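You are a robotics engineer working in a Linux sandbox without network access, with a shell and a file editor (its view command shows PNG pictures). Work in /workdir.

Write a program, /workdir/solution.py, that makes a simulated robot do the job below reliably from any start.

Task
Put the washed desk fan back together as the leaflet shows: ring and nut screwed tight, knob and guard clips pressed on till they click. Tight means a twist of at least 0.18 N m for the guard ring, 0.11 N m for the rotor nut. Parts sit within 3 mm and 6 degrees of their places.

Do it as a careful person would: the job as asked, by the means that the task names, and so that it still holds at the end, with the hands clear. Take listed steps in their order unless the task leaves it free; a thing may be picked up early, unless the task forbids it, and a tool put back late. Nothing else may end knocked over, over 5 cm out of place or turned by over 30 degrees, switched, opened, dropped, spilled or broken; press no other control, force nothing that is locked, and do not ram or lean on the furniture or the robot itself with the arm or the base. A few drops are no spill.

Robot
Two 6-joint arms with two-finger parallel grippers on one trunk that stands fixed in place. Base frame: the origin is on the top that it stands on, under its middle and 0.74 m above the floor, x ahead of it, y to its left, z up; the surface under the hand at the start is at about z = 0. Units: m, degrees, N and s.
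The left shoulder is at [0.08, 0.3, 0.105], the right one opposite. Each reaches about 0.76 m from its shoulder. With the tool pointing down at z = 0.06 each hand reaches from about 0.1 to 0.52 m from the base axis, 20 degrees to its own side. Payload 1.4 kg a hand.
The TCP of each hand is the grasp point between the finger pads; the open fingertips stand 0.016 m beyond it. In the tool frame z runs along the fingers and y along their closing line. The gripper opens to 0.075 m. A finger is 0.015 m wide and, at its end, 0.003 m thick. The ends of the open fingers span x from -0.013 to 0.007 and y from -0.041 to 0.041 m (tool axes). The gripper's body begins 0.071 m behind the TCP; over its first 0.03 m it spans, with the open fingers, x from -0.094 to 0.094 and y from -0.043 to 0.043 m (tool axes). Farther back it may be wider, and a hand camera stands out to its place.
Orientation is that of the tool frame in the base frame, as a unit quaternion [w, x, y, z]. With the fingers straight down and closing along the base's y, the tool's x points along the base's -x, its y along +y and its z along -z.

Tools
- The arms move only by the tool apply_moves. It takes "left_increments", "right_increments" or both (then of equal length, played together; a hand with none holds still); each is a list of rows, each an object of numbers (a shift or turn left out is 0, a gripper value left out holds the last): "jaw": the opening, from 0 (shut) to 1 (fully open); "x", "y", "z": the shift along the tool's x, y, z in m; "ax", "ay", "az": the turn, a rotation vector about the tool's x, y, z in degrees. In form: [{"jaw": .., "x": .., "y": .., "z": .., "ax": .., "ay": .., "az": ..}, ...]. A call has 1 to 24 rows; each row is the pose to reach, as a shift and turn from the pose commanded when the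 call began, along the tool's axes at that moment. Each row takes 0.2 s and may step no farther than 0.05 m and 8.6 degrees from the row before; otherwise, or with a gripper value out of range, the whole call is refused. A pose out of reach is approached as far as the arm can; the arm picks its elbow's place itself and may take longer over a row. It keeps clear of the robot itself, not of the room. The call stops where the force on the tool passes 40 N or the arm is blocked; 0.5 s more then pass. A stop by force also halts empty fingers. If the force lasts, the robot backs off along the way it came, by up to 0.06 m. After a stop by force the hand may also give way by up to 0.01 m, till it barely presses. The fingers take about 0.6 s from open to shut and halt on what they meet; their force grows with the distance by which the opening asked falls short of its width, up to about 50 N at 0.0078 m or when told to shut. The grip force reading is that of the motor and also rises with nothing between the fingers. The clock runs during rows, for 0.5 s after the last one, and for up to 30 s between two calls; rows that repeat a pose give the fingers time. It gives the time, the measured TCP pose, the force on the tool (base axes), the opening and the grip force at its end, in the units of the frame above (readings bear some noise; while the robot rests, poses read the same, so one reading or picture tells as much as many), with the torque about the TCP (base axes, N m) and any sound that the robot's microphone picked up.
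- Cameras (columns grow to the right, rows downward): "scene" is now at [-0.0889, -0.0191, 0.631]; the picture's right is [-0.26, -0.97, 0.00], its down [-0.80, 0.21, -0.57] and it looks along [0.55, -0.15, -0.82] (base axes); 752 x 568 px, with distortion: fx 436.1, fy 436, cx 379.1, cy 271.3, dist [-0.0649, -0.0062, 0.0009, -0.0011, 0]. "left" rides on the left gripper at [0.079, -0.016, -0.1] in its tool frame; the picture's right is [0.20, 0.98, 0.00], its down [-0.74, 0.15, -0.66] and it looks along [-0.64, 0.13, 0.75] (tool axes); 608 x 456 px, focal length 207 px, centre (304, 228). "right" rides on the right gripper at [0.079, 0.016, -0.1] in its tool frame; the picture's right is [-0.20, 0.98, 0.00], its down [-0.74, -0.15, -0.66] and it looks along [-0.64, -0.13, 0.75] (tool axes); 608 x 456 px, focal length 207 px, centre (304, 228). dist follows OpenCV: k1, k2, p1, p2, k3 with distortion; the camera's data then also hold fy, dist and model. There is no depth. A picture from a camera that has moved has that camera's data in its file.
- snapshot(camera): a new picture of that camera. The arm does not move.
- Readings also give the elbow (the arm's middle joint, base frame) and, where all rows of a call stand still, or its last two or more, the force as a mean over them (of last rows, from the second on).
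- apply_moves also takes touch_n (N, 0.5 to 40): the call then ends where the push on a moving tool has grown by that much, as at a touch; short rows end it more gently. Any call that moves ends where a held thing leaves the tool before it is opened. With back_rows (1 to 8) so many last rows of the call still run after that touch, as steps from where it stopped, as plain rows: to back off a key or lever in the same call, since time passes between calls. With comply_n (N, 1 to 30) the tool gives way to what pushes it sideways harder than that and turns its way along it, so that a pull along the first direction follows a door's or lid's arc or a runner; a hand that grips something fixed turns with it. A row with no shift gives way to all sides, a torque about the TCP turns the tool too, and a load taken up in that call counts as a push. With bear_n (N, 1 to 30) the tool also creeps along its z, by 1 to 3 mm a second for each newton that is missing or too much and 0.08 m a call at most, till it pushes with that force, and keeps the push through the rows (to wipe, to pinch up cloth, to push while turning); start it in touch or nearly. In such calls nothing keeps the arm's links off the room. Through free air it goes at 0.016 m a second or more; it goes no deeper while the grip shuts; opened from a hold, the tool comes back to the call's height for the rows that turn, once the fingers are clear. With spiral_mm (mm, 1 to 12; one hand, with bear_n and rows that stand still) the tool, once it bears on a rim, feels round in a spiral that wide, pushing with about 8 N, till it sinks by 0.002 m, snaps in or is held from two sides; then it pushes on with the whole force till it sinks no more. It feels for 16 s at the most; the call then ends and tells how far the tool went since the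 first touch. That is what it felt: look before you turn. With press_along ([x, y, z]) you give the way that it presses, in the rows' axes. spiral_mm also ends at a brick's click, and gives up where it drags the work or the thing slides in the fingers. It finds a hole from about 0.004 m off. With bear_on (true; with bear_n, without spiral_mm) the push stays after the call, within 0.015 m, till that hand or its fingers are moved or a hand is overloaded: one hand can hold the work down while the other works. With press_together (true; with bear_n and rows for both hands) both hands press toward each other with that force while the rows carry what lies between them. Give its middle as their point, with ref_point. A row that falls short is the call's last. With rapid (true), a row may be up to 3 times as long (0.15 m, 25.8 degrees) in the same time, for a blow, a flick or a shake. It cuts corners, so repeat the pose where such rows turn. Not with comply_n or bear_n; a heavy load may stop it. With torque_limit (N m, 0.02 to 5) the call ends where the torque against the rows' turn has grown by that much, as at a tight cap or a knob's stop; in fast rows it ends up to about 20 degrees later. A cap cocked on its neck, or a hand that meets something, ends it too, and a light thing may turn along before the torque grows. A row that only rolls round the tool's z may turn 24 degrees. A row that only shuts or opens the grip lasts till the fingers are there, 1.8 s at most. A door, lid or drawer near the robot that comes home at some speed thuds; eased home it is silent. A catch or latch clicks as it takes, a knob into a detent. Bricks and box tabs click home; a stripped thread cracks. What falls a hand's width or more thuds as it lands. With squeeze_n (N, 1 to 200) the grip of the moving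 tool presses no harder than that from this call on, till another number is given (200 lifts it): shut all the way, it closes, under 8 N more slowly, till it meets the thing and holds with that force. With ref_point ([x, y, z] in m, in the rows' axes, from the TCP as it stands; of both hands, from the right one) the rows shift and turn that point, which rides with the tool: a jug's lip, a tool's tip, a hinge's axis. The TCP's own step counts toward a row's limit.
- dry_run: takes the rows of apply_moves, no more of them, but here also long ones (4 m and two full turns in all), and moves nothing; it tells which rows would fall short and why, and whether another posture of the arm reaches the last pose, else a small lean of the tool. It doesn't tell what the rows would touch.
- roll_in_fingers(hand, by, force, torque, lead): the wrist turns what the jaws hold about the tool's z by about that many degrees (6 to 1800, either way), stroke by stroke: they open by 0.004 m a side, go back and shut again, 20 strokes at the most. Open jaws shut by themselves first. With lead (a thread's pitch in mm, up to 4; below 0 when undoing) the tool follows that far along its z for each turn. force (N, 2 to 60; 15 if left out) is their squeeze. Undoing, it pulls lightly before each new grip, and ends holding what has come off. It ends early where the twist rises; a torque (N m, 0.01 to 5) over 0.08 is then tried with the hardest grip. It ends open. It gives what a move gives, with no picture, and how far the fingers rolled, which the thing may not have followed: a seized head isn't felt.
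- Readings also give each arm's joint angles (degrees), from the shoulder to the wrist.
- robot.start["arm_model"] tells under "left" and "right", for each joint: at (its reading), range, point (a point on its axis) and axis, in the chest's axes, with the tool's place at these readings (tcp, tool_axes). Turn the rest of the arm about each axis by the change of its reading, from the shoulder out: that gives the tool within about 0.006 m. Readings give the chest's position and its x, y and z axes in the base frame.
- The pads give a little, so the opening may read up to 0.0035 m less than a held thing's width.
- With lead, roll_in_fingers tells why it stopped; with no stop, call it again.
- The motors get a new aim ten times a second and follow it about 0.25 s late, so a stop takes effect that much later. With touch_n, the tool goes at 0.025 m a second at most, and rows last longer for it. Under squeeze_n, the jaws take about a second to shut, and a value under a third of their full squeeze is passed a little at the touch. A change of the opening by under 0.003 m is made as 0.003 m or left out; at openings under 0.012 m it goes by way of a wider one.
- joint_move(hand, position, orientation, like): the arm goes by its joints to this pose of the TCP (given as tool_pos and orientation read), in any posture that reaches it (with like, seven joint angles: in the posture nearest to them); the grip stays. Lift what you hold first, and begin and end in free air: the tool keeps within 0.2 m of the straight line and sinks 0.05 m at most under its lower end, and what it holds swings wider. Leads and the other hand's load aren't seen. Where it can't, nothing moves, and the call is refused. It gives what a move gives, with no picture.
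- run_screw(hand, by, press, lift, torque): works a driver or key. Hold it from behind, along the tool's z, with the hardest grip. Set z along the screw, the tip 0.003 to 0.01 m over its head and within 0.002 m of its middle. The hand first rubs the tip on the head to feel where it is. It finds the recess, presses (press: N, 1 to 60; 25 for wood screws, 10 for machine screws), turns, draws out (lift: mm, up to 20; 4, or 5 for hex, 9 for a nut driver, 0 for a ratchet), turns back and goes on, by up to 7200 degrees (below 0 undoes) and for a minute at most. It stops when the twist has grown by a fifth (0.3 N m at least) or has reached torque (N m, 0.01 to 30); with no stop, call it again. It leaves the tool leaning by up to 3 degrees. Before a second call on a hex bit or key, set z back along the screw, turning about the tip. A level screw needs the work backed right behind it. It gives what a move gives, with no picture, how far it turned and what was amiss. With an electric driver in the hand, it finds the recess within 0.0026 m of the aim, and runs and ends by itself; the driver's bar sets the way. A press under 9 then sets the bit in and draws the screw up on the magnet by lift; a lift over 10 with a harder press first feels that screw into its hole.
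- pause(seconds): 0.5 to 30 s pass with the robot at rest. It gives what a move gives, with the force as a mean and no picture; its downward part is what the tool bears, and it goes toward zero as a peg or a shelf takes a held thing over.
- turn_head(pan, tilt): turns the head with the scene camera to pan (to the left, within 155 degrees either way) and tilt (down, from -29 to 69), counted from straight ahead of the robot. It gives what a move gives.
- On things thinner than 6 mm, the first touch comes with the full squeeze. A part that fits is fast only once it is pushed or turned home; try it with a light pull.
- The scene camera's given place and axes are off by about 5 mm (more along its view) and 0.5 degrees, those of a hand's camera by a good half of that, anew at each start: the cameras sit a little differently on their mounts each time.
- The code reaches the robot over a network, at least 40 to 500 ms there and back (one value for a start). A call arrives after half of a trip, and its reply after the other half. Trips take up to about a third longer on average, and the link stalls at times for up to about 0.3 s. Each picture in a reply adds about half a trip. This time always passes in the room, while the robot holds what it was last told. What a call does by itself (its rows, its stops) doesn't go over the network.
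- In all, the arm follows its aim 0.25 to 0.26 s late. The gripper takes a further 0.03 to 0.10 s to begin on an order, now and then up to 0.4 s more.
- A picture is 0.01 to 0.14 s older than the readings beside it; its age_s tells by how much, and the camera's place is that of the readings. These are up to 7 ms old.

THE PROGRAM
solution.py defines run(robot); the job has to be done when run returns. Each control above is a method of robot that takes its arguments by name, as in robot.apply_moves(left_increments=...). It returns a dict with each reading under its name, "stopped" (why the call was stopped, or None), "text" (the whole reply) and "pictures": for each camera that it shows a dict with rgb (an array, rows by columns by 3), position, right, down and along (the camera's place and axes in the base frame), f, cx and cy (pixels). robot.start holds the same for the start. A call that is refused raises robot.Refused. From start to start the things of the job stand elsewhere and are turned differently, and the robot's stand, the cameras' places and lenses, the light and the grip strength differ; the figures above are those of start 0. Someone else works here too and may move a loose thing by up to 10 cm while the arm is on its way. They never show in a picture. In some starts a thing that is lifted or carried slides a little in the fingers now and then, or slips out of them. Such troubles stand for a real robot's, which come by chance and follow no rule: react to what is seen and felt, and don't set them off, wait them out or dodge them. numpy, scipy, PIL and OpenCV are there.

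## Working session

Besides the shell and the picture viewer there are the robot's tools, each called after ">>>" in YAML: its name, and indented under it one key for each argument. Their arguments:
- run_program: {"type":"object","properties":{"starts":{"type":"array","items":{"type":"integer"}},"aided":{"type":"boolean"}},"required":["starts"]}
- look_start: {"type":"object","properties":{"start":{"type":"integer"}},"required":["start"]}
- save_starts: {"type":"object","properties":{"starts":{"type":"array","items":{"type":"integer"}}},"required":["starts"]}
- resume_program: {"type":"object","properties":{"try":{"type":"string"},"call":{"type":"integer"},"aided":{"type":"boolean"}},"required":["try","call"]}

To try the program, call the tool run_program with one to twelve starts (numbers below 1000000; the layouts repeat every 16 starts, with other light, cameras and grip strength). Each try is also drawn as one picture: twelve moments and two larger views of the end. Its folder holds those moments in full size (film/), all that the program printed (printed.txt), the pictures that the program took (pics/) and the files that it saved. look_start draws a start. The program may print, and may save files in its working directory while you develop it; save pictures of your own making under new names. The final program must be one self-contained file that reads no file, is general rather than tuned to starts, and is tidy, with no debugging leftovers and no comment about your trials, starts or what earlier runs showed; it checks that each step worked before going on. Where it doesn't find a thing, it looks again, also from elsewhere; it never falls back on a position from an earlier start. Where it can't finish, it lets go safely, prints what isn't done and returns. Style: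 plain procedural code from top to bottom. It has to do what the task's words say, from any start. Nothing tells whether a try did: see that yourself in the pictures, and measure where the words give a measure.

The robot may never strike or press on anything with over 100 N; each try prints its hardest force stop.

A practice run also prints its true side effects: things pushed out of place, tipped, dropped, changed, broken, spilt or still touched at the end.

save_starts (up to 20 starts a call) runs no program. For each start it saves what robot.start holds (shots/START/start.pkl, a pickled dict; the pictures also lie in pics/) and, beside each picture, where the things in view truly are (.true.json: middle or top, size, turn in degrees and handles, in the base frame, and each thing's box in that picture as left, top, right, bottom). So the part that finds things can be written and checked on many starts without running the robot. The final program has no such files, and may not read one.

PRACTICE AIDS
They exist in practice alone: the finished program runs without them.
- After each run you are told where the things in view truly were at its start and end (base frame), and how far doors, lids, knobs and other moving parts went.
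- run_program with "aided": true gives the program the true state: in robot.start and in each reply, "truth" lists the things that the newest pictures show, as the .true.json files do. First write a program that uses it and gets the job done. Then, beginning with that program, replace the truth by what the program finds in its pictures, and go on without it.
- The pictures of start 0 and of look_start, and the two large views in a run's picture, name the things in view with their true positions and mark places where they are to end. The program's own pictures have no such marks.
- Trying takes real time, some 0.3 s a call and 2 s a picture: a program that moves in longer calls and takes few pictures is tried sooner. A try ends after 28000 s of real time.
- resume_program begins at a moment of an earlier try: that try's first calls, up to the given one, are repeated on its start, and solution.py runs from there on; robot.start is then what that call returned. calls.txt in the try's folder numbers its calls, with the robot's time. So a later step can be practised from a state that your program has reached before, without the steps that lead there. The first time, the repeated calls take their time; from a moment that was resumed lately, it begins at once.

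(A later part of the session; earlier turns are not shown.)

```bash
cd /workdir && cat src/i_assembly.py src/j_main.py
```

```text
# ---------------------------------------------------------------- assembly

SEATS = {    # above the table: where the part ends, where it rests when just put on, the tops of what it passes over
    'knob': (22, 22, [32]), 'rear guard': (105, 105, [168, 121, 108.7]), 'ring': (109, 115, [168, 121]),
    'rotor': (126, 126, [168]), 'nut': (156, 164, [167.3]), 'front guard': (153, 153, [167]), 'clip': (157, 157, [167])}
SNAPS = ('knob', 'clip')
PITCHES = {'ring': 3 * MM, 'nut': 1.25 * MM}
TIGHT = 0.5      # the twist that is read when a thread is surely tight: up to half of it is the joints' friction
BEARING = 14.    # the push on the fan while a thread is tightened
TAPS = np.array([(-0.6, 0), (-2, 0), (1, 0), (-0.6, 1.6), (-0.6, -1.6), (-3.2, 0), (2.2, 0), (-0.6, 3), (-0.6, -3)]) * MM


def work_spot(fan):
    """A pose of the body on bare wood, clear of the loose parts and within easy reach of both hands."""
    posts = posts_of(others_of(fan))[1:]
    outline, best = at_height(base_outline(0)[::4], 0), (math.inf, fan['pose'])
    spots = [upright((x, y, 0), yaw_of(fan['pose']) + turn * DEG)
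             for x in np.arange(0.22, 0.33, 0.01) for y in np.arange(-0.2, 0.2, 0.01) for turn in range(-90, 91, 10)]
    for spot in [fan['pose']] + spots:
        base = apply(spot, outline)
        beside = (np.linalg.norm(base[:, None, :2] - posts[:, :2], axis=2) - posts[:, 2]).min(initial=1.)
        under = (np.linalg.norm(spot[:2, 3] - posts[:, :2], axis=1) - posts[:, 2]).min(initial=1.)
        cost = (max(reach(hand, spot[:3, 3]) for hand in HANDS) + 0.8 * max(0., 0.26 - spot[0, 3])
                + 20 * max(0., 0.014 - depth_in('wood', base).min()) + 5 * max(0., 0.035 - beside) + 1.5 * max(0., 0.16 - under)
                + 5 * max(0., 0.1 - np.linalg.norm(base[:, :2], axis=1).min())
                + 0.025 * abs(wrap(yaw_of(spot) - yaw_of(fan['pose']))) + 0.02 * (spot is not fan['pose']))
        best = min(best, (cost, spot), key=lambda pair: pair[0])
    return best[1]


def place_body(kind):
    """Carries the body by its collar, just above the table, to where both hands reach all of the fan."""
    fan = part(kind)
    need(fan is not None, 'the body is not found')
    hand = min(HANDS, key=lambda h: reach(h, fan['pose'][:3, 3]))
    examine(hand, fan)
    fan['pose'] = upright(fan['pose'][:3, 3] * [1, 1, 0], yaw_of(fan['pose']))
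    spot = work_spot(fan)
    if spot is fan['pose']:
        return
    merit, grip, _ = choose(hand, fan, [spot], 0.035)
    need(merit > 0, 'the body is out of reach')
    take(hand, fan, grip)
    weight = np.array([0, 0, 8., 0, 0, 0])
    for goal, stride in ((raised(tool_now(hand), 0.032), 0.008), (raised(spot @ grip, 0.032), 0.012), (raised(spot @ grip, -0.002), 0.005)):
        corners = line(hand, goal)
        need(corners is not None, 'no way for the body')
        path = paced(hand, corners, stride)
        shares = np.minimum(1, np.linspace(3, 0, len(path))) if stride == 0.005 else np.ones(len(path))
        need(drive(hand, path, [share * weight for share in shares]), 'the body met something')
        carried(hand)
    let_go(hand)
    fan['pose'] = upright(fan['pose'][:3, 3] * [1, 1, 0], yaw_of(fan['pose']))
    examine(hand, fan)


def seats_for(kind):
    """The free places for this kind of part, in the body's frame."""
    height = SEATS[kind][0] * MM
    turn = upright((0, 0, 0), sum(yaw_of(t['seat']) for t in FITTED if t['kind'] == 'rear guard'))
    if kind == 'clip':
        seats = [turn @ pose((*pin * MM, height)) for pin in PINS]
        return [s for s in seats if all(norm(s[:3, 3] - t['seat'][:3, 3]) > 0.02 for t in FITTED)]
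    return [pose((*KNOB_PIN * MM, height))] if kind == 'knob' else [turn @ pose(UP * height)]


def at_level(place, height):
    return raised(place, height - place[2, 3])


def measure(hand, eyes):
    """The held part's pose in the body's frame. The second camera tells how far the part is from the first one.
    Where the part is not seen as it was held, the search widens."""
    fan, item, guesses = part('body'), carried(hand), []
    views = find_fan([look(eye) for eye in eyes])
    fan['doubt'] = np.array([MM, MM, MM, 0.2 * DEG, 0.2 * DEG, 0.4 * DEG])
    for k, wide in enumerate((0., 1., 2., 2., 3., 3.)):
        guess, beside = held(hand, 1 * MM, 1 * MM, 1.5 * DEG), dict(fan)
        if k:
            guess['pose'] = search(views, held(hand, 2 * MM * wide, 1.3 * MM * wide, 3 * DEG * wide), others_of(item), k)['pose']
        fit(views, [guess, beside], others_of(item, fan), spans=(2.2, 1.5, 1, 0.7), sways=[RIGID, STEADY])
        moved = norm(gap(item['pose'], guess['pose']) / ([MM] * 3 + [2 * DEG] * 3))
        guesses.append((guess['fits'] + guess['last'] - 0.025 * moved, -k, guess, beside))
        if max(guesses)[0] > (1.1 if item['shape']['folds'] else 1.45):
            break
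    _, _, guess, beside = max(guesses)
    note_grip(hand, guess)
    fan['pose'] = beside['pose']
    return inv(fan['pose']) @ item['pose']


def tool_for(hand, place):
    """The tool's pose that has the held part at this place in the body's frame; a round part keeps its turn."""
    item, goal = carried(hand), part('body')['pose'] @ place
    step = gap(item['pose'], goal)
    if not item['shape']['folds']:
        step[3:] = np.cross(item['pose'][:3, 2], goal[:3, 2])
    return nudged(item['pose'], step) @ inv(item['grip'])


def line_up(hand, eyes, place, across):
    """Brings the held part, by sight, to where a dip of 5 mm takes it to this place in the body's frame."""
    item = ARM[hand]['load']
    turn = (0.6 if 'guard' in item['kind'] else 1.5) * DEG
    for count in range(5):
        now, origin = measure(hand, eyes), item['grip'][:3, 3]
        above = now[2, 3] - place[2, 3]
        miss = (part('body')['pose'] @ now)[:3, 3] + above * dip_way(hand, origin)[0] - (part('body')['pose'] @ place)[:3, 3]
        tool = tool_for(hand, place)
        askew = norm(gap(tool_now(hand), tool)[3:])
        if 1.5 * MM < above < 8 * MM and norm(miss[:2]) < across * (1 + 0.3 * count) and askew < turn + 1.2 * DEG:
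            break
        if above > 0.012 or norm(miss[:2]) > 0.008:
            need(glide(hand, raised(tool, 0.007)), f"cannot bring the {item['kind']} over its place")
        settle(hand, tool, origin, 0.6 * across, 2 * MM, turn, hover=0.005, tries=4)


def downward(hand, point, force):
    """The force and the torque at the TCP for a push down on this point. High up and off the fan's axis it slants
    inward, so that it passes through the base and does not tip the fan."""
    way = 12.5 * point[2] * (part('body')['pose'][:3, 3] - point) * [1, 1, 0] - UP
    return force * np.concatenate([way, np.cross(point - tool_now(hand)[:3, 3], way)])


def press(hand, point, first, last):
    """Pushes down on what the fingers hold, with a force that goes from the first value to the last."""
    return drive(hand, [ARM[hand]['q']] * 3, [downward(hand, point, force) for force in ((first + last) / 2, last, last)])


def insert(hand, seat):
    """Takes the held part over its place and down, with the other hand's camera watching from the side."""
    item, fan = carried(hand), part('body')
    kind = item['kind']
    rest, gates = SEATS[kind][1] * MM, np.array(SEATS[kind][2]) * MM
    over = fan['pose'] @ at_level(seat, gates[0] + 0.016)
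    need(travel(hand, motor_angles(hand, over @ inv(item['grip']))), f'no way over the place of the {kind}')
    carried(hand)
    radius = min(GRIPS[kind][2] / 2, 14) if kind != 'front guard' else 90
    sights = apply(fan['pose'] @ at_level(seat, gates[-1]), np.vstack([dots(radius, 0, 4), dots(radius, 18, 6)]))
    eyes = [hand, other_hand(hand) if watch(other_hand(hand), sights) else 'scene']
    for gate in gates[:-1]:
        line_up(hand, eyes, at_level(seat, gate), 2.5 * MM if gate == gates[0] else 1 * MM)
    for tap in TAPS:
        aside = rot(UP * (heading_of(tool_now(hand)) - yaw_of(fan['pose'])))[:, :2] @ (tap * (kind != 'rear guard' or 0.4))
        line_up(hand, eyes, pose(aside) @ at_level(seat, gates[-1]), 0.8 * MM)
        hover = ARM[hand]['q']
        above = carried(hand)['pose'][2, 3] - fan['pose'][2, 3] - gates[-1]
        dip(hand, item['grip'][:3, 3], above + (0.005 if kind in SNAPS else 0.008))
        now = measure(hand, eyes)
        if (now[2, 3] > gates[-1] - 2 * MM or kind == 'nut') and norm((now - seat)[:2, 3]) < 2 * MM:
            press(hand, middle_of(item), 3, 8)
            now = measure(hand, eyes)
        if now[2, 3] < gates[-1] - 2 * MM:
            break
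        drive(hand, paced(hand, [ARM[hand]['q'], hover], 0.005))
    need(now[2, 3] < gates[-1] - 2 * MM, f'the {kind} does not go on')
    if now[2, 3] > rest + 2.5 * MM and kind not in SNAPS:
        glide(hand, tool_for(hand, at_level(seat, rest - 0.002)), 0.006, learn=False)
    return eyes


def clicked():
    return any(sound in NOW['heard'] for sound in ('snap', 'click'))


def press_home(hand):
    """Presses harder and harder till the part clicks."""
    force = 3
    while force < 34 and not clicked() and press(hand, middle_of(carried(hand)), force, force + 3):
        force += 3
    press(hand, middle_of(carried(hand)), force if clicked() else 0, 0)
    need(clicked(), f"the {carried(hand)['kind']} does not click")


def is_on(item):
    """Whether a part has got onto its pin, shaft or collar."""
    if item is not NOW['stray']:
        return False
    now = inv(part('body')['pose']) @ item['pose']
    return now[2, 3] < (SEATS[item['kind']][2][-1] - 2) * MM and norm((now - item['seat'])[:2, 3]) < 0.008


def sits(views, item):
    """Tells whether a part is seen level on its seat, and notes how it is turned."""
    fan, seen = part('body'), dict(item, doubt=np.array([0.7 * MM, 0.7 * MM, 2.5 * MM, 1.5 * DEG, 1.5 * DEG, 2 * DEG]))
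    views = find_fan(views)
    seen['pose'] = fan['pose'] @ item['seat']
    fit(views, [seen], others_of(item), sways=[RIGID] * len(views))
    now = inv(fan['pose']) @ seen['pose']
    if (seen['fits'] < 0.25 or seen['lugs'] < 0.4 and 'guard' in item['kind']
            or abs((now - item['seat'])[2, 3]) > 3 * MM or lean_of(now) > 4 * DEG):
        return False
    item['seat'] = upright(item['seat'][:3, 3], yaw_of(now if item['kind'] in ('rear guard', 'rotor') else item['seat']))
    return True


def widest_stroke(hand, item):
    """The merit of the best stroke with which this hand can turn the part, its angle, its first heading and the tool's tilt."""
    place = part('body')['pose'] @ item['seat']
    room, strokes = room_at(hand, item, place), [(-9., 0., 0., 0.)]
    for tilt in np.radians(range(8, 41, 4)):
        count = 0
        for heading in bearing(hand, place[:3, 3]) + np.radians(range(-65, 66, 5)):
            easy = ease(hand, item, pose(place[:3, 3]) @ grip_on(item['kind'], heading, tilt), 0.045, room, BEARING) > 0.3
            count = count + 1 if easy else 0
            if count > 4:
                strokes.append(((count - 1) * 5 * DEG - 2 * tilt, (count - 1) * 5 * DEG, heading, tilt))
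    return max(strokes)


def swing(hand, tools, **options):
    """Takes the tool through these poses, which lie close together."""
    corners = [ARM[hand]['q']]
    for tool in tools:
        corners.append(motor_angles(hand, tool, corners[-1]))
        need(margin(hand, corners[-1]) > 0, 'the turn is out of reach')
    return drive(hand, paced(hand, corners, 0.03), **options)


def twist(hand):
    """The torque against a clockwise turn, with the joints' friction in it."""
    return NOW['reply'][hand + '_wrist_torque'][2]


def tighten(hand, tools):
    """Creeps through these poses till the twist stays high enough. It bears down, so that the fan does not turn along."""
    point, last, tight = apply(tool_now(hand), PINCH), 0., False
    press(hand, point, 0, BEARING)
    for tool in tools:
        q = motor_angles(hand, tool, ARM[hand]['q'])
        if tight or margin(hand, q) < 0 or not drive(hand, [q] * 2, [downward(hand, point, BEARING)] * 2):
            break
        now = twist(hand)
        last, tight = now, now > TIGHT and last > 0.7 * TIGHT
    press(hand, point, BEARING, 0)
    return tight


def screw(kind):
    """Screws a part down clockwise, stroke by stroke: briskly at first, and slowly where the seat is near."""
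    fan, item = part('body'), next(t for t in FITTED if t['kind'] == kind)
    seat, rest = np.array(SEATS[kind][:2]) * MM
    whole = 2 * math.pi * math.ceil((rest - seat) / PITCHES[kind] - 0.5)
    need(all([park(hand) for hand in HANDS]), 'an arm is in the way')
    (_, stroke, first, tilt), hand = max((widest_stroke(hand, item), hand) for hand in HANDS)
    need(stroke > 0, f'no room to turn the {kind}')

    def grip(heading, turned):
        height = rest - (rest - seat) * min(1., turned / whole) + MM
        return pose(apply(fan['pose'], UP * height)) @ grip_on(kind, heading, tilt)

    def arc(start, end, rate, step=8 * DEG):
        headings = np.linspace(start, end, 2 + int(abs(end - start) / step))[1:]
        return [grip(h, item['turned'] + rate * (start - h)) for h in headings]

    set_jaw(hand, opening_for(item))
    need(travel(hand, motor_angles(hand, raised(grip(first - stroke / 2, item['turned']), 0.045))), f'no way to the {kind}')
    find_fan([look(hand)])
    need(glide(hand, raised(grip(first - stroke / 2, item['turned']), 0.002)), f'no way down to the {kind}')
    tight, resisted = False, False
    while not tight and item['turned'] < 1.5 * whole + math.pi:
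        to_go = whole - item['turned'] - 10 * DEG
        slowly = resisted or -120 * DEG < to_go < 6 * DEG
        span = min(stroke, 45 * DEG if slowly else to_go if to_go > 0 else math.pi)
        start, here = first - (stroke - span) / 2, first + wrap(heading_of(tool_now(hand)) - first)
        need(swing(hand, arc(here, start, 0), learn=True), f'the fingers caught on the {kind}')
        settle(hand, grip(start, item['turned']), PINCH, 1 * MM, 1 * MM, 2 * DEG, tries=2)
        set_jaw(hand, 0.)
        need(holds(hand, item), f'missed the {kind}')
        before = heading_of(tool_now(hand))
        if slowly:
            tight, resisted = tighten(hand, arc(start, start - span, 1, 2.5 * DEG)), False
        else:
            resisted = not swing(hand, arc(start, start - span, 1), torque_limit=0.25) or twist(hand) > 0.3
            drive(hand, [ARM[hand]['q']] * 2)
        item['turned'] += wrap(before - heading_of(tool_now(hand)))
        set_jaw(hand, opening_for(item))
    rise(hand, 0.06)
    need(tight, f'the {kind} does not get tight')
    item['seat'] = at_level(item['seat'], seat)
    need(sits([look(hand)], item), f'the {kind} is not down on its seat')
    del item['turned']
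    fan['shape'] = fan_shape()


def find_stray(item):
    """Tells whether a part that was on its way onto the fan now rests on or by its seat. Returns the views of that."""
    fan, (_, rest, gates) = part('body'), SEATS[item['kind']]
    place = apply(fan['pose'] @ item['seat'], UP * height_of(item))
    hand = min(HANDS, key=lambda h: reach(h, place))
    views, guesses = close_views(hand, place, 0.11), []
    need(len(views) > 1, 'cannot look at the fan')
    views = find_fan(views, [STEADY] * 3)
    for height in (rest, *gates[-2:]):
        guess = dict(item, pose=fan['pose'] @ at_level(item['seat'], height * MM), doubt=np.array([3 * MM] * 3 + [4 * DEG] * 3))
        guess['frame'] = pose(middle_of(guess))
        fit(views, [search(views, guess, WORLD)], WORLD)
        guesses.append((guess['fits'] + guess['lugs'], -len(guesses), guess))
    item.update({key: max(guesses)[2][key] for key in ('pose', 'fits', 'lugs')})
    return views if item['fits'] > 0.45 or item['fits'] > 0.3 and item['lugs'] > 0.4 else None


def take_again(item, lift, force):
    """Takes hold of a part that rests by its seat, and lifts it clear unless it only has to be pressed. Returns the hand."""
    fan, kind, home = part('body'), item['kind'], item['home']
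    WORLD.append(item)
    need(all([park(hand) for hand in HANDS]), 'an arm is in the way')
    plans = [(*choose(hand, item, [fan['pose'] @ item['seat']], lift, force), hand) for hand in HANDS]
    merit, grip, goal, hand = max(plans, key=lambda plan: plan[0])
    need(merit > 0, f'cannot get at the {kind}')
    take(hand, item, grip)
    item.update(seat=inv(fan['pose']) @ goal, home=home)
    if kind not in SNAPS or not is_on(item):
        need(rise(hand, fan['pose'][2, 3] + (SEATS[kind][2][0] + 16) * MM - item['pose'][2, 3]), f'cannot lift the {kind}')
    return hand


def put_on(hand):
    """Puts the held part on its seat, presses it till it clicks or looks whether it sits, and lets go."""
    item = carried(hand)
    eyes = [] if is_on(item) else insert(hand, item['seat'])
    if item['kind'] in SNAPS:
        press_home(hand)
    let_go(hand)
    need(item['kind'] in SNAPS or sits([look(eye) for eye in eyes], item), f"the {item['kind']} does not sit right")


def mount(kind):
    """Fetches a part and puts it on the fan. One that was left by its seat is taken from there."""
    fan, item = part('body'), NOW['stray']
    need(fan is not None, 'the fan is not found')
    fan['pose'] = upright(fan['pose'][:3, 3] * [1, 1, 0], yaw_of(fan['pose']))
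    seat, rest, gates = SEATS[kind]
    lift, force = (gates[0] - seat + 20) * MM, 24 if kind in SNAPS else 8
    views = find_stray(item) if item else None
    if not views:
        NOW.update(stray=None, heard='')
        hand, goal = fetch(kind, [fan['pose'] @ s for s in seats_for(kind)], lift, force)
        item = NOW['stray'] = carried(hand)
        item['seat'] = at_level(inv(fan['pose']) @ goal, rest * MM)
        put_on(hand)
    elif not (is_on(item) and (clicked() or kind not in SNAPS) and sits(views, item)):
        put_on(take_again(item, lift, force))
    if kind in PITCHES:
        item['turned'] = 0.
    WORLD[:], NOW['stray'] = others_of(item), None
    FITTED.append(item)
    fan['shape'] = fan_shape()


# ---------------------------------------------------------------- start-up

CALIBRATION = [    # bearing inward, radius, height, heading off the bearing, tilt
    (0, .28, .27, 0, 30), (0, .42, .26, 35, 35), (-10, .33, .32, 45, 50), (20, .45, .30, 0, 55),
    (20, .30, .25, -45, 35), (40, .42, .27, -40, 40), (40, .27, .31, -10, 45), (10, .25, .26, 25, 25)]


def swing_to(hand, q):
    drive(hand, paced(hand, [ARM[hand]['q'], q], 0.035), learn=True)


def calibrate_robot():
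    """Shows each hand's camera the room from many postures, high above the parts."""
    for hand in HANDS:
        here = tool_now(hand)[:3, 3]
        side = bearing(hand, here)
        swing_to(hand, posture(hand, around(hand, side, min(reach(hand, here), 0.42), 0.25), side, 0.3))
    views = []
    for extra in (0, 7):
        for hand, inward in zip(HANDS, (-DEG, DEG)):
            for angle, radius, height, heading, tilt in CALIBRATION:
                place = around(hand, inward * (angle + extra), radius, height)
                swing_to(hand, posture(hand, place, inward * (angle + heading + extra), (tilt + extra) * DEG))
                views.append(look(hand))
            swing_to(hand, parked(hand))
        for pan in (35, -35, 0):
            call('turn_head', pan=pan + extra, tilt=58)
            views.append(look('scene'))
        fitting = calibrate(views)
        if all(sum(n > 30 for v, n in zip(views, fitting) if v['name'] == hand) >= 6 for hand in HANDS):
            break
    return [v for v, n in zip(views, fitting) if n > 40]


def level_stand(views):
    """Sets the robot's frame level with the table, by the large parts that stand on it."""
    pairs = []
    for item in filter(None, map(part, ('body', 'rear guard', 'front guard'))):
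        best = seeing(views, item)[:6]
        seen = thing(item['kind'], item['pose'], 6 * MM, 5 * MM, 1.5 * DEG, 4 * DEG)
        fit(best, [search(best[:3], seen)], sways=[(0.2 * MM, 0.03 * DEG)] * len(best))
        if seen['fits'] > 0.3:
            pairs.append((item, seen['pose']))
    if pairs:
        STAND['pose'] = pose((0, 0, 0), rot(np.cross(np.median([t[:3, 2] for _, t in pairs], 0), UP)))
        STAND['pose'][2, 3] = np.median([item['pose'][2, 3] - (STAND['pose'] @ t)[2, 3] for item, t in pairs])


def start_up(robot):
    NOW.update(robot=robot, heard='', mistaken=[], stray=None)
    for hand in HANDS:
        set_up_arm(hand, robot.start)
    take_readings(robot.start)
    views = calibrate_robot()
    find_parts([v for k, v in enumerate(views) if k % 2 or v['name'] == 'scene'], 0.6)
    level_stand(views)
    survey()


# --------------------------------------------------------------------- job

STEPS = [(place_body, 'body'), (mount, 'knob'), (mount, 'rear guard'), (mount, 'ring'), (screw, 'ring'), (mount, 'rotor'),
         (mount, 'nut'), (screw, 'nut'), (mount, 'front guard')] + 4 * [(mount, 'clip')]


def empty_hands():
    """Puts down what a hand holds, and takes both hands out of the way."""
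    for hand in HANDS:
        item = ARM[hand]['load']
        if item is not None and holds(hand, item) and not is_on(carried(hand)):
            rise(hand, 0.07)
            home = item['home'] @ inv(item['grip'])
            put_down(hand, [home] + spare_spots(hand, item, item['grip'], np.clip(tilt_of(home), -0.4, 0.65)))
        ARM[hand]['load'] = None
        drive(hand, [ARM[hand]['q']] * 2)
        set_jaw(hand, min(FULL_GAP, finger_gap(hand) + 0.014))
        if norm(parked(hand) - ARM[hand]['q']) > 4 * DEG:
            rise(hand, 0.05)
    return all([park(hand) for hand in 2 * HANDS][2:])


def attempt(step, *arguments):
    """Does a step; after a setback it clears the hands, looks round and tries again."""
    for count in range(7):
        try:
            if count:
                empty_hands()
                survey()
            step(*arguments)
            NOW['mistaken'] = []
            return True
        except (RuntimeError, NOW['robot'].Refused) as trouble:
            print(f'Setback: {trouble}.')
    return False


def run(robot):
    start_up(robot)
    steps = list(STEPS)
    while steps and attempt(*steps[0]):
        steps.pop(0)
    attempt(empty_hands)
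    print('Not done: ' + ', '.join(f'{step.__name__} {kind}' for step, kind in steps) if steps else 'The fan is put together.')
```

```bash
cd /workdir && cat src/g_survey.py dev/hooks.py
```

```text
# ------------------------------------------------------------------ survey
# A part is found where dots inside it show its colours and dots round it show table or tray.

TRAY_FLOOR = 0.005
TONES = dict(wood=(0, 0), tray=(-0.23, 0.35), green=(-0.39, 0.17), orange=(0.24, -0.15), cream=(-0.125, 0.19),
             cloth=(0, 0.6))    # log red and log blue over green, beyond those of the table's wood
CELL = 0.003
GRID = np.stack(np.meshgrid(np.arange(0.08, 0.62, CELL), np.arange(-0.78, 0.78, CELL), [0.], indexing='ij'), -1)[:, :, 0]
TABLE = GRID.reshape(-1, 3)
BALL = np.array([(x, y, z) for x in (-1, 0, 1) for y in (-1, 0, 1) for z in (-1, 0, 1) if x or y or z], float)
BALL /= np.linalg.norm(BALL, axis=1)[:, None]


def dots(radius, z, count=8, angles=None):
    angles = np.arange(count) * 360 / count if angles is None else np.add.outer([0, 90, 180, 270], angles).ravel()
    return at_height(np.c_[np.cos(angles * DEG), np.sin(angles * DEG)] * radius, z)


def base_dots(inset, z):
    outline = base_outline(inset)
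    corner = outline[(outline @ circle(1, count=12).T).argmax(0)]
    return at_height(np.vstack([corner, (corner + np.roll(corner, 1, 0)) / 2]), z)


LOOKS = {
    'body': [('green', dots(28, 18)), ('green', base_dots(8, 18)), ('green', dots(30, 100)), ('floor', base_dots(-14, 10))],
    'front guard': [('green', dots(16, 46)), ('cream', dots(88, 4, 20)), ('cream', dots(107, 3, angles=[43, 47])),
                    ('floor', dots(102, 3, angles=[0, 25, 65]))],
    'rear guard': [('cream', dots(88, 45, 16)), ('cream', np.vstack([dots(22, 3, 4), dots(31, 3, angles=[45])])),
                   ('cream', dots(101, 46, angles=[43, 47])),
                   ('floor', np.vstack([dots(102, 45, angles=[0, 25, 65]), dots(7, 2, 4)]))],
    'rotor': [('green', dots(12, 28)), ('green', np.vstack([dots(60, 8, angles=[-10, 10, 30]), dots(35, 10, angles=[5])])),
              ('floor', np.vstack([dots(64, 8, angles=[55]), dots(90, 8, 12)]))],
    'ring': [('orange', dots(17.5, 9, 10)), ('floor', dots(32, 6, 12))],
    'nut': [('orange', np.vstack([dots(10, 12), dots(3, 12, 3)])), ('floor', dots(26, 10, 12))],
    'knob': [('cream', np.vstack([dots(8.5, 14), dots(3, 14, 3)])), ('floor', dots(23, 8, 12))],
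    'clip': [('green', dots(4, 9, 6)), ('floor', dots(16, 7, 10))]}


def read_map(view, image, points):
    """The image's values where these points of the room are seen; nought where they are not."""
    local = apply(inv(view['pose']), np.reshape(points, (-1, 3)))
    pixels = to_pixels(view, local)
    seen = inside(view, pixels) & (local[:, 2] > 0.03)
    columns, rows = np.round(pixels * seen[:, None]).astype(int).T
    return (image[rows, columns].T * seen).T.reshape(np.shape(points)[:-1] + image.shape[2:])


def blank_out(view, hulls):
    """Makes the view's colour maps silent on what the hulls of these sets of points cover."""
    covered = np.zeros(view['rgb'].shape[:2], np.uint8)
    for points in hulls:
        local = apply(inv(view['pose']), points)
        if local[:, 2].max() > 0.02:
            pixels = np.clip(to_pixels(view, np.maximum(local, [-9, -9, 0.02])), -9000, 9000)
            cv2.fillConvexPoly(covered, cv2.convexHull(np.int32(pixels)), 1)
    covered = cv2.dilate(covered, np.ones((3, 3))) > 0
    for image in view['maps'].values():
        image[covered] = 0


def arm_hulls(view):
    hulls = [apply(place, s['points']) for place, s in blockers(view, [])]
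    for hand, (q, _, _) in view['arms'].items():
        tool, points, _ = chain(hand, link_angles(hand, q))
        joints = [points[0] * [1, 1, 0], *points[1:4], points[5], *apply(tool, [(-0.044, 0, -0.115), (0.07, 0, -0.11)])]
        if hand != view['name']:
            hulls += [np.vstack([a + 0.045 * BALL, b + 0.045 * BALL]) for a, b in zip(joints, joints[1:])]
    return hulls


def map_colours(view):
    """Notes in the view how much each pixel looks like each of the tones."""
    log = np.log(cv2.GaussianBlur(view['rgb'].astype(np.float32), (0, 0), 0.7) + 6)
    tone = np.stack([log[..., 0] - log[..., 1], log[..., 2] - log[..., 1], log[..., 1]], -1)
    table = read_map(view, tone, TABLE[::23])
    table = table[(table[:, 0] > 0.08) & (table[:, 1] < -0.2)]
    tone -= np.median(table, 0) if len(table) > 30 else np.array([0.19, -0.3, 5.], np.float32)
    near = np.stack([-((tone[..., :2] - np.float32(t)) ** 2).sum(2) / (2 * 0.06 ** 2) for t in TONES.values()])
    near = np.exp(near - near.max(0))
    maps = view['maps'] = dict(zip(TONES, near / near.sum(0)))
    bright = np.clip((tone[..., 2] + 0.1) / 0.2, 0, 1)
    maps['cream'], maps['tray'] = (maps['cream'] + maps['tray']) * bright, maps['tray'] * (1 - bright)
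    maps['floor'] = maps['wood'] + maps['tray']
    blank_out(view, arm_hulls(view))


def claim(views, item):
    form = item['shape']
    hulls = [s['points'] for s in form['solids']] + [np.vstack([form['edges'][:, 0], form['wires'][:, 0]])]
    for view in views:
        blank_out(view, [apply(item['pose'], points) for points in hulls])


def likeness(views, groups, places, yaw=0.):
    """How well the dots agree with the views, for a part at each of these places: from -1 to 1."""
    total, weight = 0., 0.3
    for view in views:
        maps, votes = view['maps'], []
        for colour, points in groups:
            against = maps[groups[0][0] if colour == 'floor' else 'floor']
            votes.append(read_map(view, maps[colour] - against, places[:, None] + points @ rot(UP * yaw).T))
        heard = np.min([np.abs(v).mean(1) for v in votes], 0)
        total, weight = total + heard * np.mean([v.mean(1) for v in votes], 0), weight + heard
    return total / weight


def spot_part(views, kind):
    """The likeliest pose of a part of this kind on the table, and how likely it is."""
    groups, folds = LOOKS[kind], SHAPES[kind]['folds']
    places = TABLE + UP * (0. if kind == 'body' else 0.003)
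    shows = sum(read_map(v, cv2.blur(v['maps'][groups[0][0]], (3, 3)), places + groups[0][1][0]) for v in views)
    places = places[(shows > 0.15) & (places[:, 0] < (0.52 if folds else 0.57))]
    if not len(places):
        return np.eye(4), 0.
    if folds:
        places = places[np.argsort(-likeness(views, groups[:2], places))[:1500 if kind == 'body' else 400]]
    yaws = np.arange(0, 360 / folds, 6 if folds == 4 else 10) * DEG if folds else [0.]
    merits = np.array([likeness(views, groups, places, yaw) for yaw in yaws])
    for mistaken in (place for other, place in NOW['mistaken'] if other == kind):
        merits[:, np.linalg.norm(places[:, :2] - mistaken[:2], axis=1) < 0.025] *= 0.7
    turn, best = np.unravel_index(merits.argmax(), merits.shape)
    return upright(places[best] * [1, 1, 0], yaws[turn]), float(merits.max())


def map_floor(views):
    """Notes for each cell of the table how deep it lies within bare wood, a tray or cloth."""
    votes = np.stack([sum(read_map(v, v['maps'][tone], GRID + UP * 0.004) for v in views) for tone in ('wood', 'tray', 'cloth')])
    votes = ndimage.uniform_filter(votes, (1, 5, 5))
    nearest = ndimage.distance_transform_edt(votes.max(0) < 0.4, return_distances=False, return_indices=True)
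    label = votes.argmax(0)[tuple(nearest)]
    cloth, trays = ndimage.binary_opening(label == 2, iterations=4), np.zeros(label.shape, np.uint8)
    patches, count = ndimage.label(ndimage.binary_opening(label == 1, np.ones((25, 25))))
    for k in range(1, count + 1):
        box = cv2.minAreaRect(np.int32(np.argwhere(patches == k)[:, ::-1]))
        cv2.fillConvexPoly(trays, np.int32(np.round(cv2.boxPoints(box))), 1)
    for tone, area in (('tray', trays > 0), ('cloth', cloth), ('wood', ~cloth & (trays == 0))):
        FLOOR[tone] = CELL * ndimage.distance_transform_edt(area)
    cells = GRID[::8, ::8][FLOOR['cloth'][::8, ::8] > 0.015]
    FLOOR['heaps'] = np.c_[cells[:, :2], np.full(len(cells), 0.015), np.minimum(0.14, 2 * depth_in('cloth', cells))]


def depth_in(tone, points):
    cells = np.round((np.asarray(points)[..., :2] - GRID[0, 0, :2]) / CELL).astype(int)
    cells = np.clip(cells, 0, np.array(GRID.shape[:2]) - 1)
    return FLOOR[tone][cells[..., 0], cells[..., 1]]


def floor_height(point):
    return TRAY_FLOOR if depth_in('tray', point) > 0 else 0.


def map_rims(views, item):
    """Notes as posts where a tray's rim passes this part, from close views of it."""
    steps = np.arange(-0.075, 0.075, MM)
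    cells = np.stack(np.meshgrid(steps, steps, [0.], indexing='ij'), -1)[:, :, 0] + item['pose'][:3, 3] * [1, 1, 0]
    for view in views:
        map_colours(view)
    claim(views, item)
    tray, wood = (np.array([[read_map(v, v['maps'][tone], cells + UP * z) for z in (0.002, RIM - 0.002)] for v in views])
                  for tone in ('tray', 'wood'))
    area = (tray.min(1).sum(0) > 0.5 + 2 * wood.max(1).sum(0)) & (depth_in('wood', cells) < 0.012)
    points = cells[ndimage.binary_opening(area, np.ones((7, 7)))][:, :2]
    FLOOR['rims'] = np.zeros((0, 4))
    if len(points):
        sides = ConvexHull(points).equations
        beyond = (cells[..., :2] @ sides[:, :2].T + sides[:, 2]).max(-1)
        near = np.linalg.norm(cells - item['pose'][:3, 3], axis=-1) < 0.05
        rim = cells[(np.abs(beyond - 2.2 * MM) < 0.5 * MM) & near & (depth_in('tray', cells) < 0.018)]
        level = np.clip(underside(item, item['pose']) - floor_height(item['pose'][:3, 3]), 0, 3 * MM)
        FLOOR['rims'] = np.c_[rim[:, :2], np.full(len(rim), 2.5 * MM), np.full(len(rim), RIM + level)]


def find_parts(views, least):
    """Finds the loose parts in these views, and the body unless its place is sure; maps the floor round them."""
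    for view in views:
        map_colours(view)
    found = [t for t in WORLD if t['kind'] == 'body' and t['fits'] > 0.3]
    for kind in LOOKS:
        if kind == 'body' and found:
            claim(views, found[0])
            continue
        for _ in range(missing(kind)):
            place, merit = spot_part(views, kind)
            if merit < (0.25 if SHAPES[kind]['folds'] else least):
                break
            found.append(dict(thing(kind, place), merit=merit, shape=fan_shape() if kind == 'body' else SHAPES[kind]))
            claim(views, found[-1])
    map_floor(views)
    for item in found:
        item['pose'][2, 3] = floor_height(item['pose'][:3, 3]) * (item['kind'] != 'body')
    WORLD[:] = found
    x, y, radius, _ = posts_of(found).T
    FLOOR['back'] = max(FLOOR['back'], min(0.56, (x + radius).max() + 0.015))
    for hand, sign in zip(HANDS, (1, -1)):
        FLOOR['side'][hand] = max(FLOOR['side'][hand], (sign * y + radius).max() + 0.13)


def look_round(angles, pans):
    """Views of the table from the hands, at these bearings outward, and from the head."""
    views = []
    for hand, sign in zip(HANDS, (DEG, -DEG)):
        for angle in angles:
            q = posture(hand, around(hand, angle * sign, 0.2, 0.24), angle * sign, 0.2)
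            if roomy(hand, q) and travel(hand, q):
                views.append(look(hand))
        park(hand)
    for pan in pans:
        call('turn_head', pan=pan, tilt=58)
        views.append(look('scene'))
    return views


def seeing(views, item):
    """The views that show this thing, the sharpest first."""
    centre = raised(item['pose'], 0.03)[:3, 3]
    views = [v for v in views if inside(v, project(v, centre), 30) and apply(inv(v['pose']), centre)[2] > 0.05]
    return sorted(views, key=lambda v: norm(centre - v['pose'][:3, 3]) / v['f'][0])


def survey():
    """Finds all parts; where one is not plain to see, it looks from more places."""
    views, fan = look_round((-20, 15, 45), (0,)), part('body')
    if fan and fan['fits']:
        fit_fan(seeing(views, fan)[:3], [STEADY] * 3)
    find_parts(views, 0.6)
    if len(WORLD) + len(FITTED) < 11:
        views += look_round((-45, 0, 30, 70), (35, -35))
        find_parts(views, 0.35)
    if FITTED and part('body') and not part('body')['fits']:
        fit_fan(seeing(views, part('body'))[:3], [STEADY] * 3)
def true_rel(item, rel):
    T = TRUTH.get('now', []); B = [t for t in T if t['name'] == 'desk fan body']; P = [t for t in T if NAMES.get(t['name']) == item['kind']]
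    if not B or not P: return ''
    p = min(P, key=lambda t: norm(np.array(t['centre']) - middle_of(item))); b = true_pose(B[0])
    e = apply(rel, UP * height_of(item) / 2) - apply(inv(b), p['centre'])
    return 'ERR %.1f %.1f %.1f tilt %s' % (*e * 1e3, p.get('tilt'))
def _shot(v, name): v['i'] = ncall(); SHOTS[ncall()] = slim(v)
hook('look', after=_shot)
hook('fit', after=lambda vs, views, things, others=(), **k: DRAWN.append(([slim(v) for v in vs], [slim_thing(t) for t in things], [slim_thing(t) for t in others])))
hook('need', before=lambda c, t: c or log('TROUBLE', t))
hook('attempt', before=lambda step, *a: (log('=====', step.__name__, *a), checkpoint(str(a))))
hook('calibrate', after=lambda n, v: log('calibrate', n.astype(int)))
hook('level_stand', after=lambda r, v: log('stand', ps(STAND['pose'])))
hook('find_parts', after=lambda r, *a: log('found', ' '.join('%s %.2f (%.0f %.0f)' % (t['kind'], t.get('merit', 0), *t['pose'][:2, 3] * 1e3) for t in WORLD), 'back %.2f' % FLOOR['back'], {h: round(v, 2) for h, v in FLOOR['side'].items()}))
_ex = lambda hand, item: log('examine', hand, item['kind'], ps(item['pose']), 'f%.2f' % item['fits'], truly(item['kind'], item['pose']), dn())
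hook('examine', after=lambda r, *a: _ex(*a), fail=_ex)
hook('fit_fan', after=lambda r, *a: _M[0] and part('body')['fits'] or log('fan', ps(part('body')['pose']), 'f%.2f l%.2f' % (part('body')['fits'], part('body')['lugs']), dn()))
hook('work_spot', after=lambda r, f: log('spot', ps(r)))
def _ch(r, hand, item, goals, lift, force=0):
    if r[1] is None: return log('choose', hand, item['kind'], 'none')
    T, G = item['pose'] @ r[1], r[2] @ r[1]
    log('choose', hand, item['kind'], 'merit %.2f tilt %.0f aside %.0f %.0f' % (r[0], math.acos(-T[2, 2]) / DEG, wrap(heading_of(T) - bearing(hand, T[:3, 3])) / DEG, wrap(heading_of(G) - bearing(hand, G[:3, 3])) / DEG), 'pinch', apply(r[1], PINCH) * 1e3)
hook('choose', after=_ch)
hook('take', after=lambda r, hand, item, grip: log('take', hand, item['kind'], 'f%.2f gap %.1f' % (item['fits'], finger_gap(hand) * 1e3), 'grip err', gap(inv(grip), item['grip'])[:3] * 1e3, dn()),
     fail=lambda hand, item, grip: log('take failed f%.2f gap %.1f' % (item['fits'], finger_gap(hand) * 1e3), dn()))
_G = [None]
def _sl(hand, rel=None):
    item = ARM[hand]['load']; g = gap(_G[0], item['grip']); fan = part('body')
    log('  load', item['kind'], 'f%.2f' % item['fits'], 'dgrip', np.round(np.r_[g[:3] * 1e3, g[3:] / DEG], 1), *(['rel', ps(rel), 'w%.2f fan f%.2f l%.2f' % (item['last'], fan['fits'], fan['lugs']), true_rel(item, rel)] if rel is not None else []), dn())
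_M = [False]
def _bm(hand, *a): _M[0] = True; _G[0] = ARM[hand]['load']['grip'].copy()
def _am(r, hand, *a): _M[0] = False; _sl(hand, r)
hook('measure', before=_bm, after=_am, fail=lambda hand, *a: _am(None, hand))
hook('see_load', before=lambda hand, *a: _M[0] or _G.__setitem__(0, ARM[hand]['load']['grip'].copy()), after=lambda r, hand, v: _M[0] or _sl(hand), fail=lambda hand, v: _M[0] or _sl(hand))
hook('watch', after=lambda r, hand, s: log('watch', hand, r, 'dist %.0f' % (1e3 * norm(apply(tool_now(hand), ARM[hand]['camera'][:3, 3]) - s.mean(0)))))
hook('travel', after=lambda r, hand, q: r or log('no travel', hand, None if q is None else ps(true_tool(hand, q))))
hook('line_up', before=lambda hand, eyes, place, across: log('line_up', ps(place)))
hook('dip', after=lambda r, hand, p, d: log('  dip %.1f' % (d * 1e3), r, NOW['reply'][hand + '_ft_force']))
hook('press', after=lambda r, hand, p, a, b: log('  press', a, b, r, NOW['reply'][hand + '_ft_force'], 'z %.1f' % (tool_now(hand)[2, 3] * 1e3)))
def _in(r, views, item):
    t = DRAWN[-1][1][0]
    log('inspect', r, item['kind'], ps(inv(part('body')['pose']) @ t['pose']), 'f%.2f l%.2f' % (t['fits'], t.get('lugs', 0)), truly(item['kind'], t['pose']), truly('body', t['pose']), dn())
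hook('sits', after=_in)
hook('find_stray', after=lambda r, item: log('stray', bool(r), item['kind'], ps(inv(part('body')['pose']) @ item['pose']), 'f%.2f l%.2f' % (item['fits'], item['lugs']), dn()))
hook('widest_stroke', after=lambda r, hand, item: log('stroke', hand, np.degrees(r[1:])))
hook('twist', after=lambda r, hand: _TW.append('%.0f:%.2f' % (heading_of(tool_now(hand)) / DEG, r)))
_TW = []
def _sj(r, hand, opening):
    if _TW: log('  twists', ' '.join(dict.fromkeys(_TW)), 'turned', [round(t['turned'] / DEG) for t in FITTED if 'turned' in t]); _TW.clear()
hook('set_jaw', after=_sj)
hook('turn_over', before=lambda hand, item: log('turn_over', hand, ps(item['pose'])))
hook('hand_across', before=lambda hand, item, *a: log('hand_across', hand, ps(item['pose'])))
hook('put_down', before=lambda hand, tools: log('put_down', hand, len(tools), ps(tools[0] @ ARM[hand]['load']['grip'])))
hook('map_rims', after=lambda r, v, item: len(FLOOR['rims']) and log('  rim at %.0f' % (1e3 * np.linalg.norm(FLOOR['rims'][:, :2] - item['pose'][:2, 3], axis=1).min())))
```

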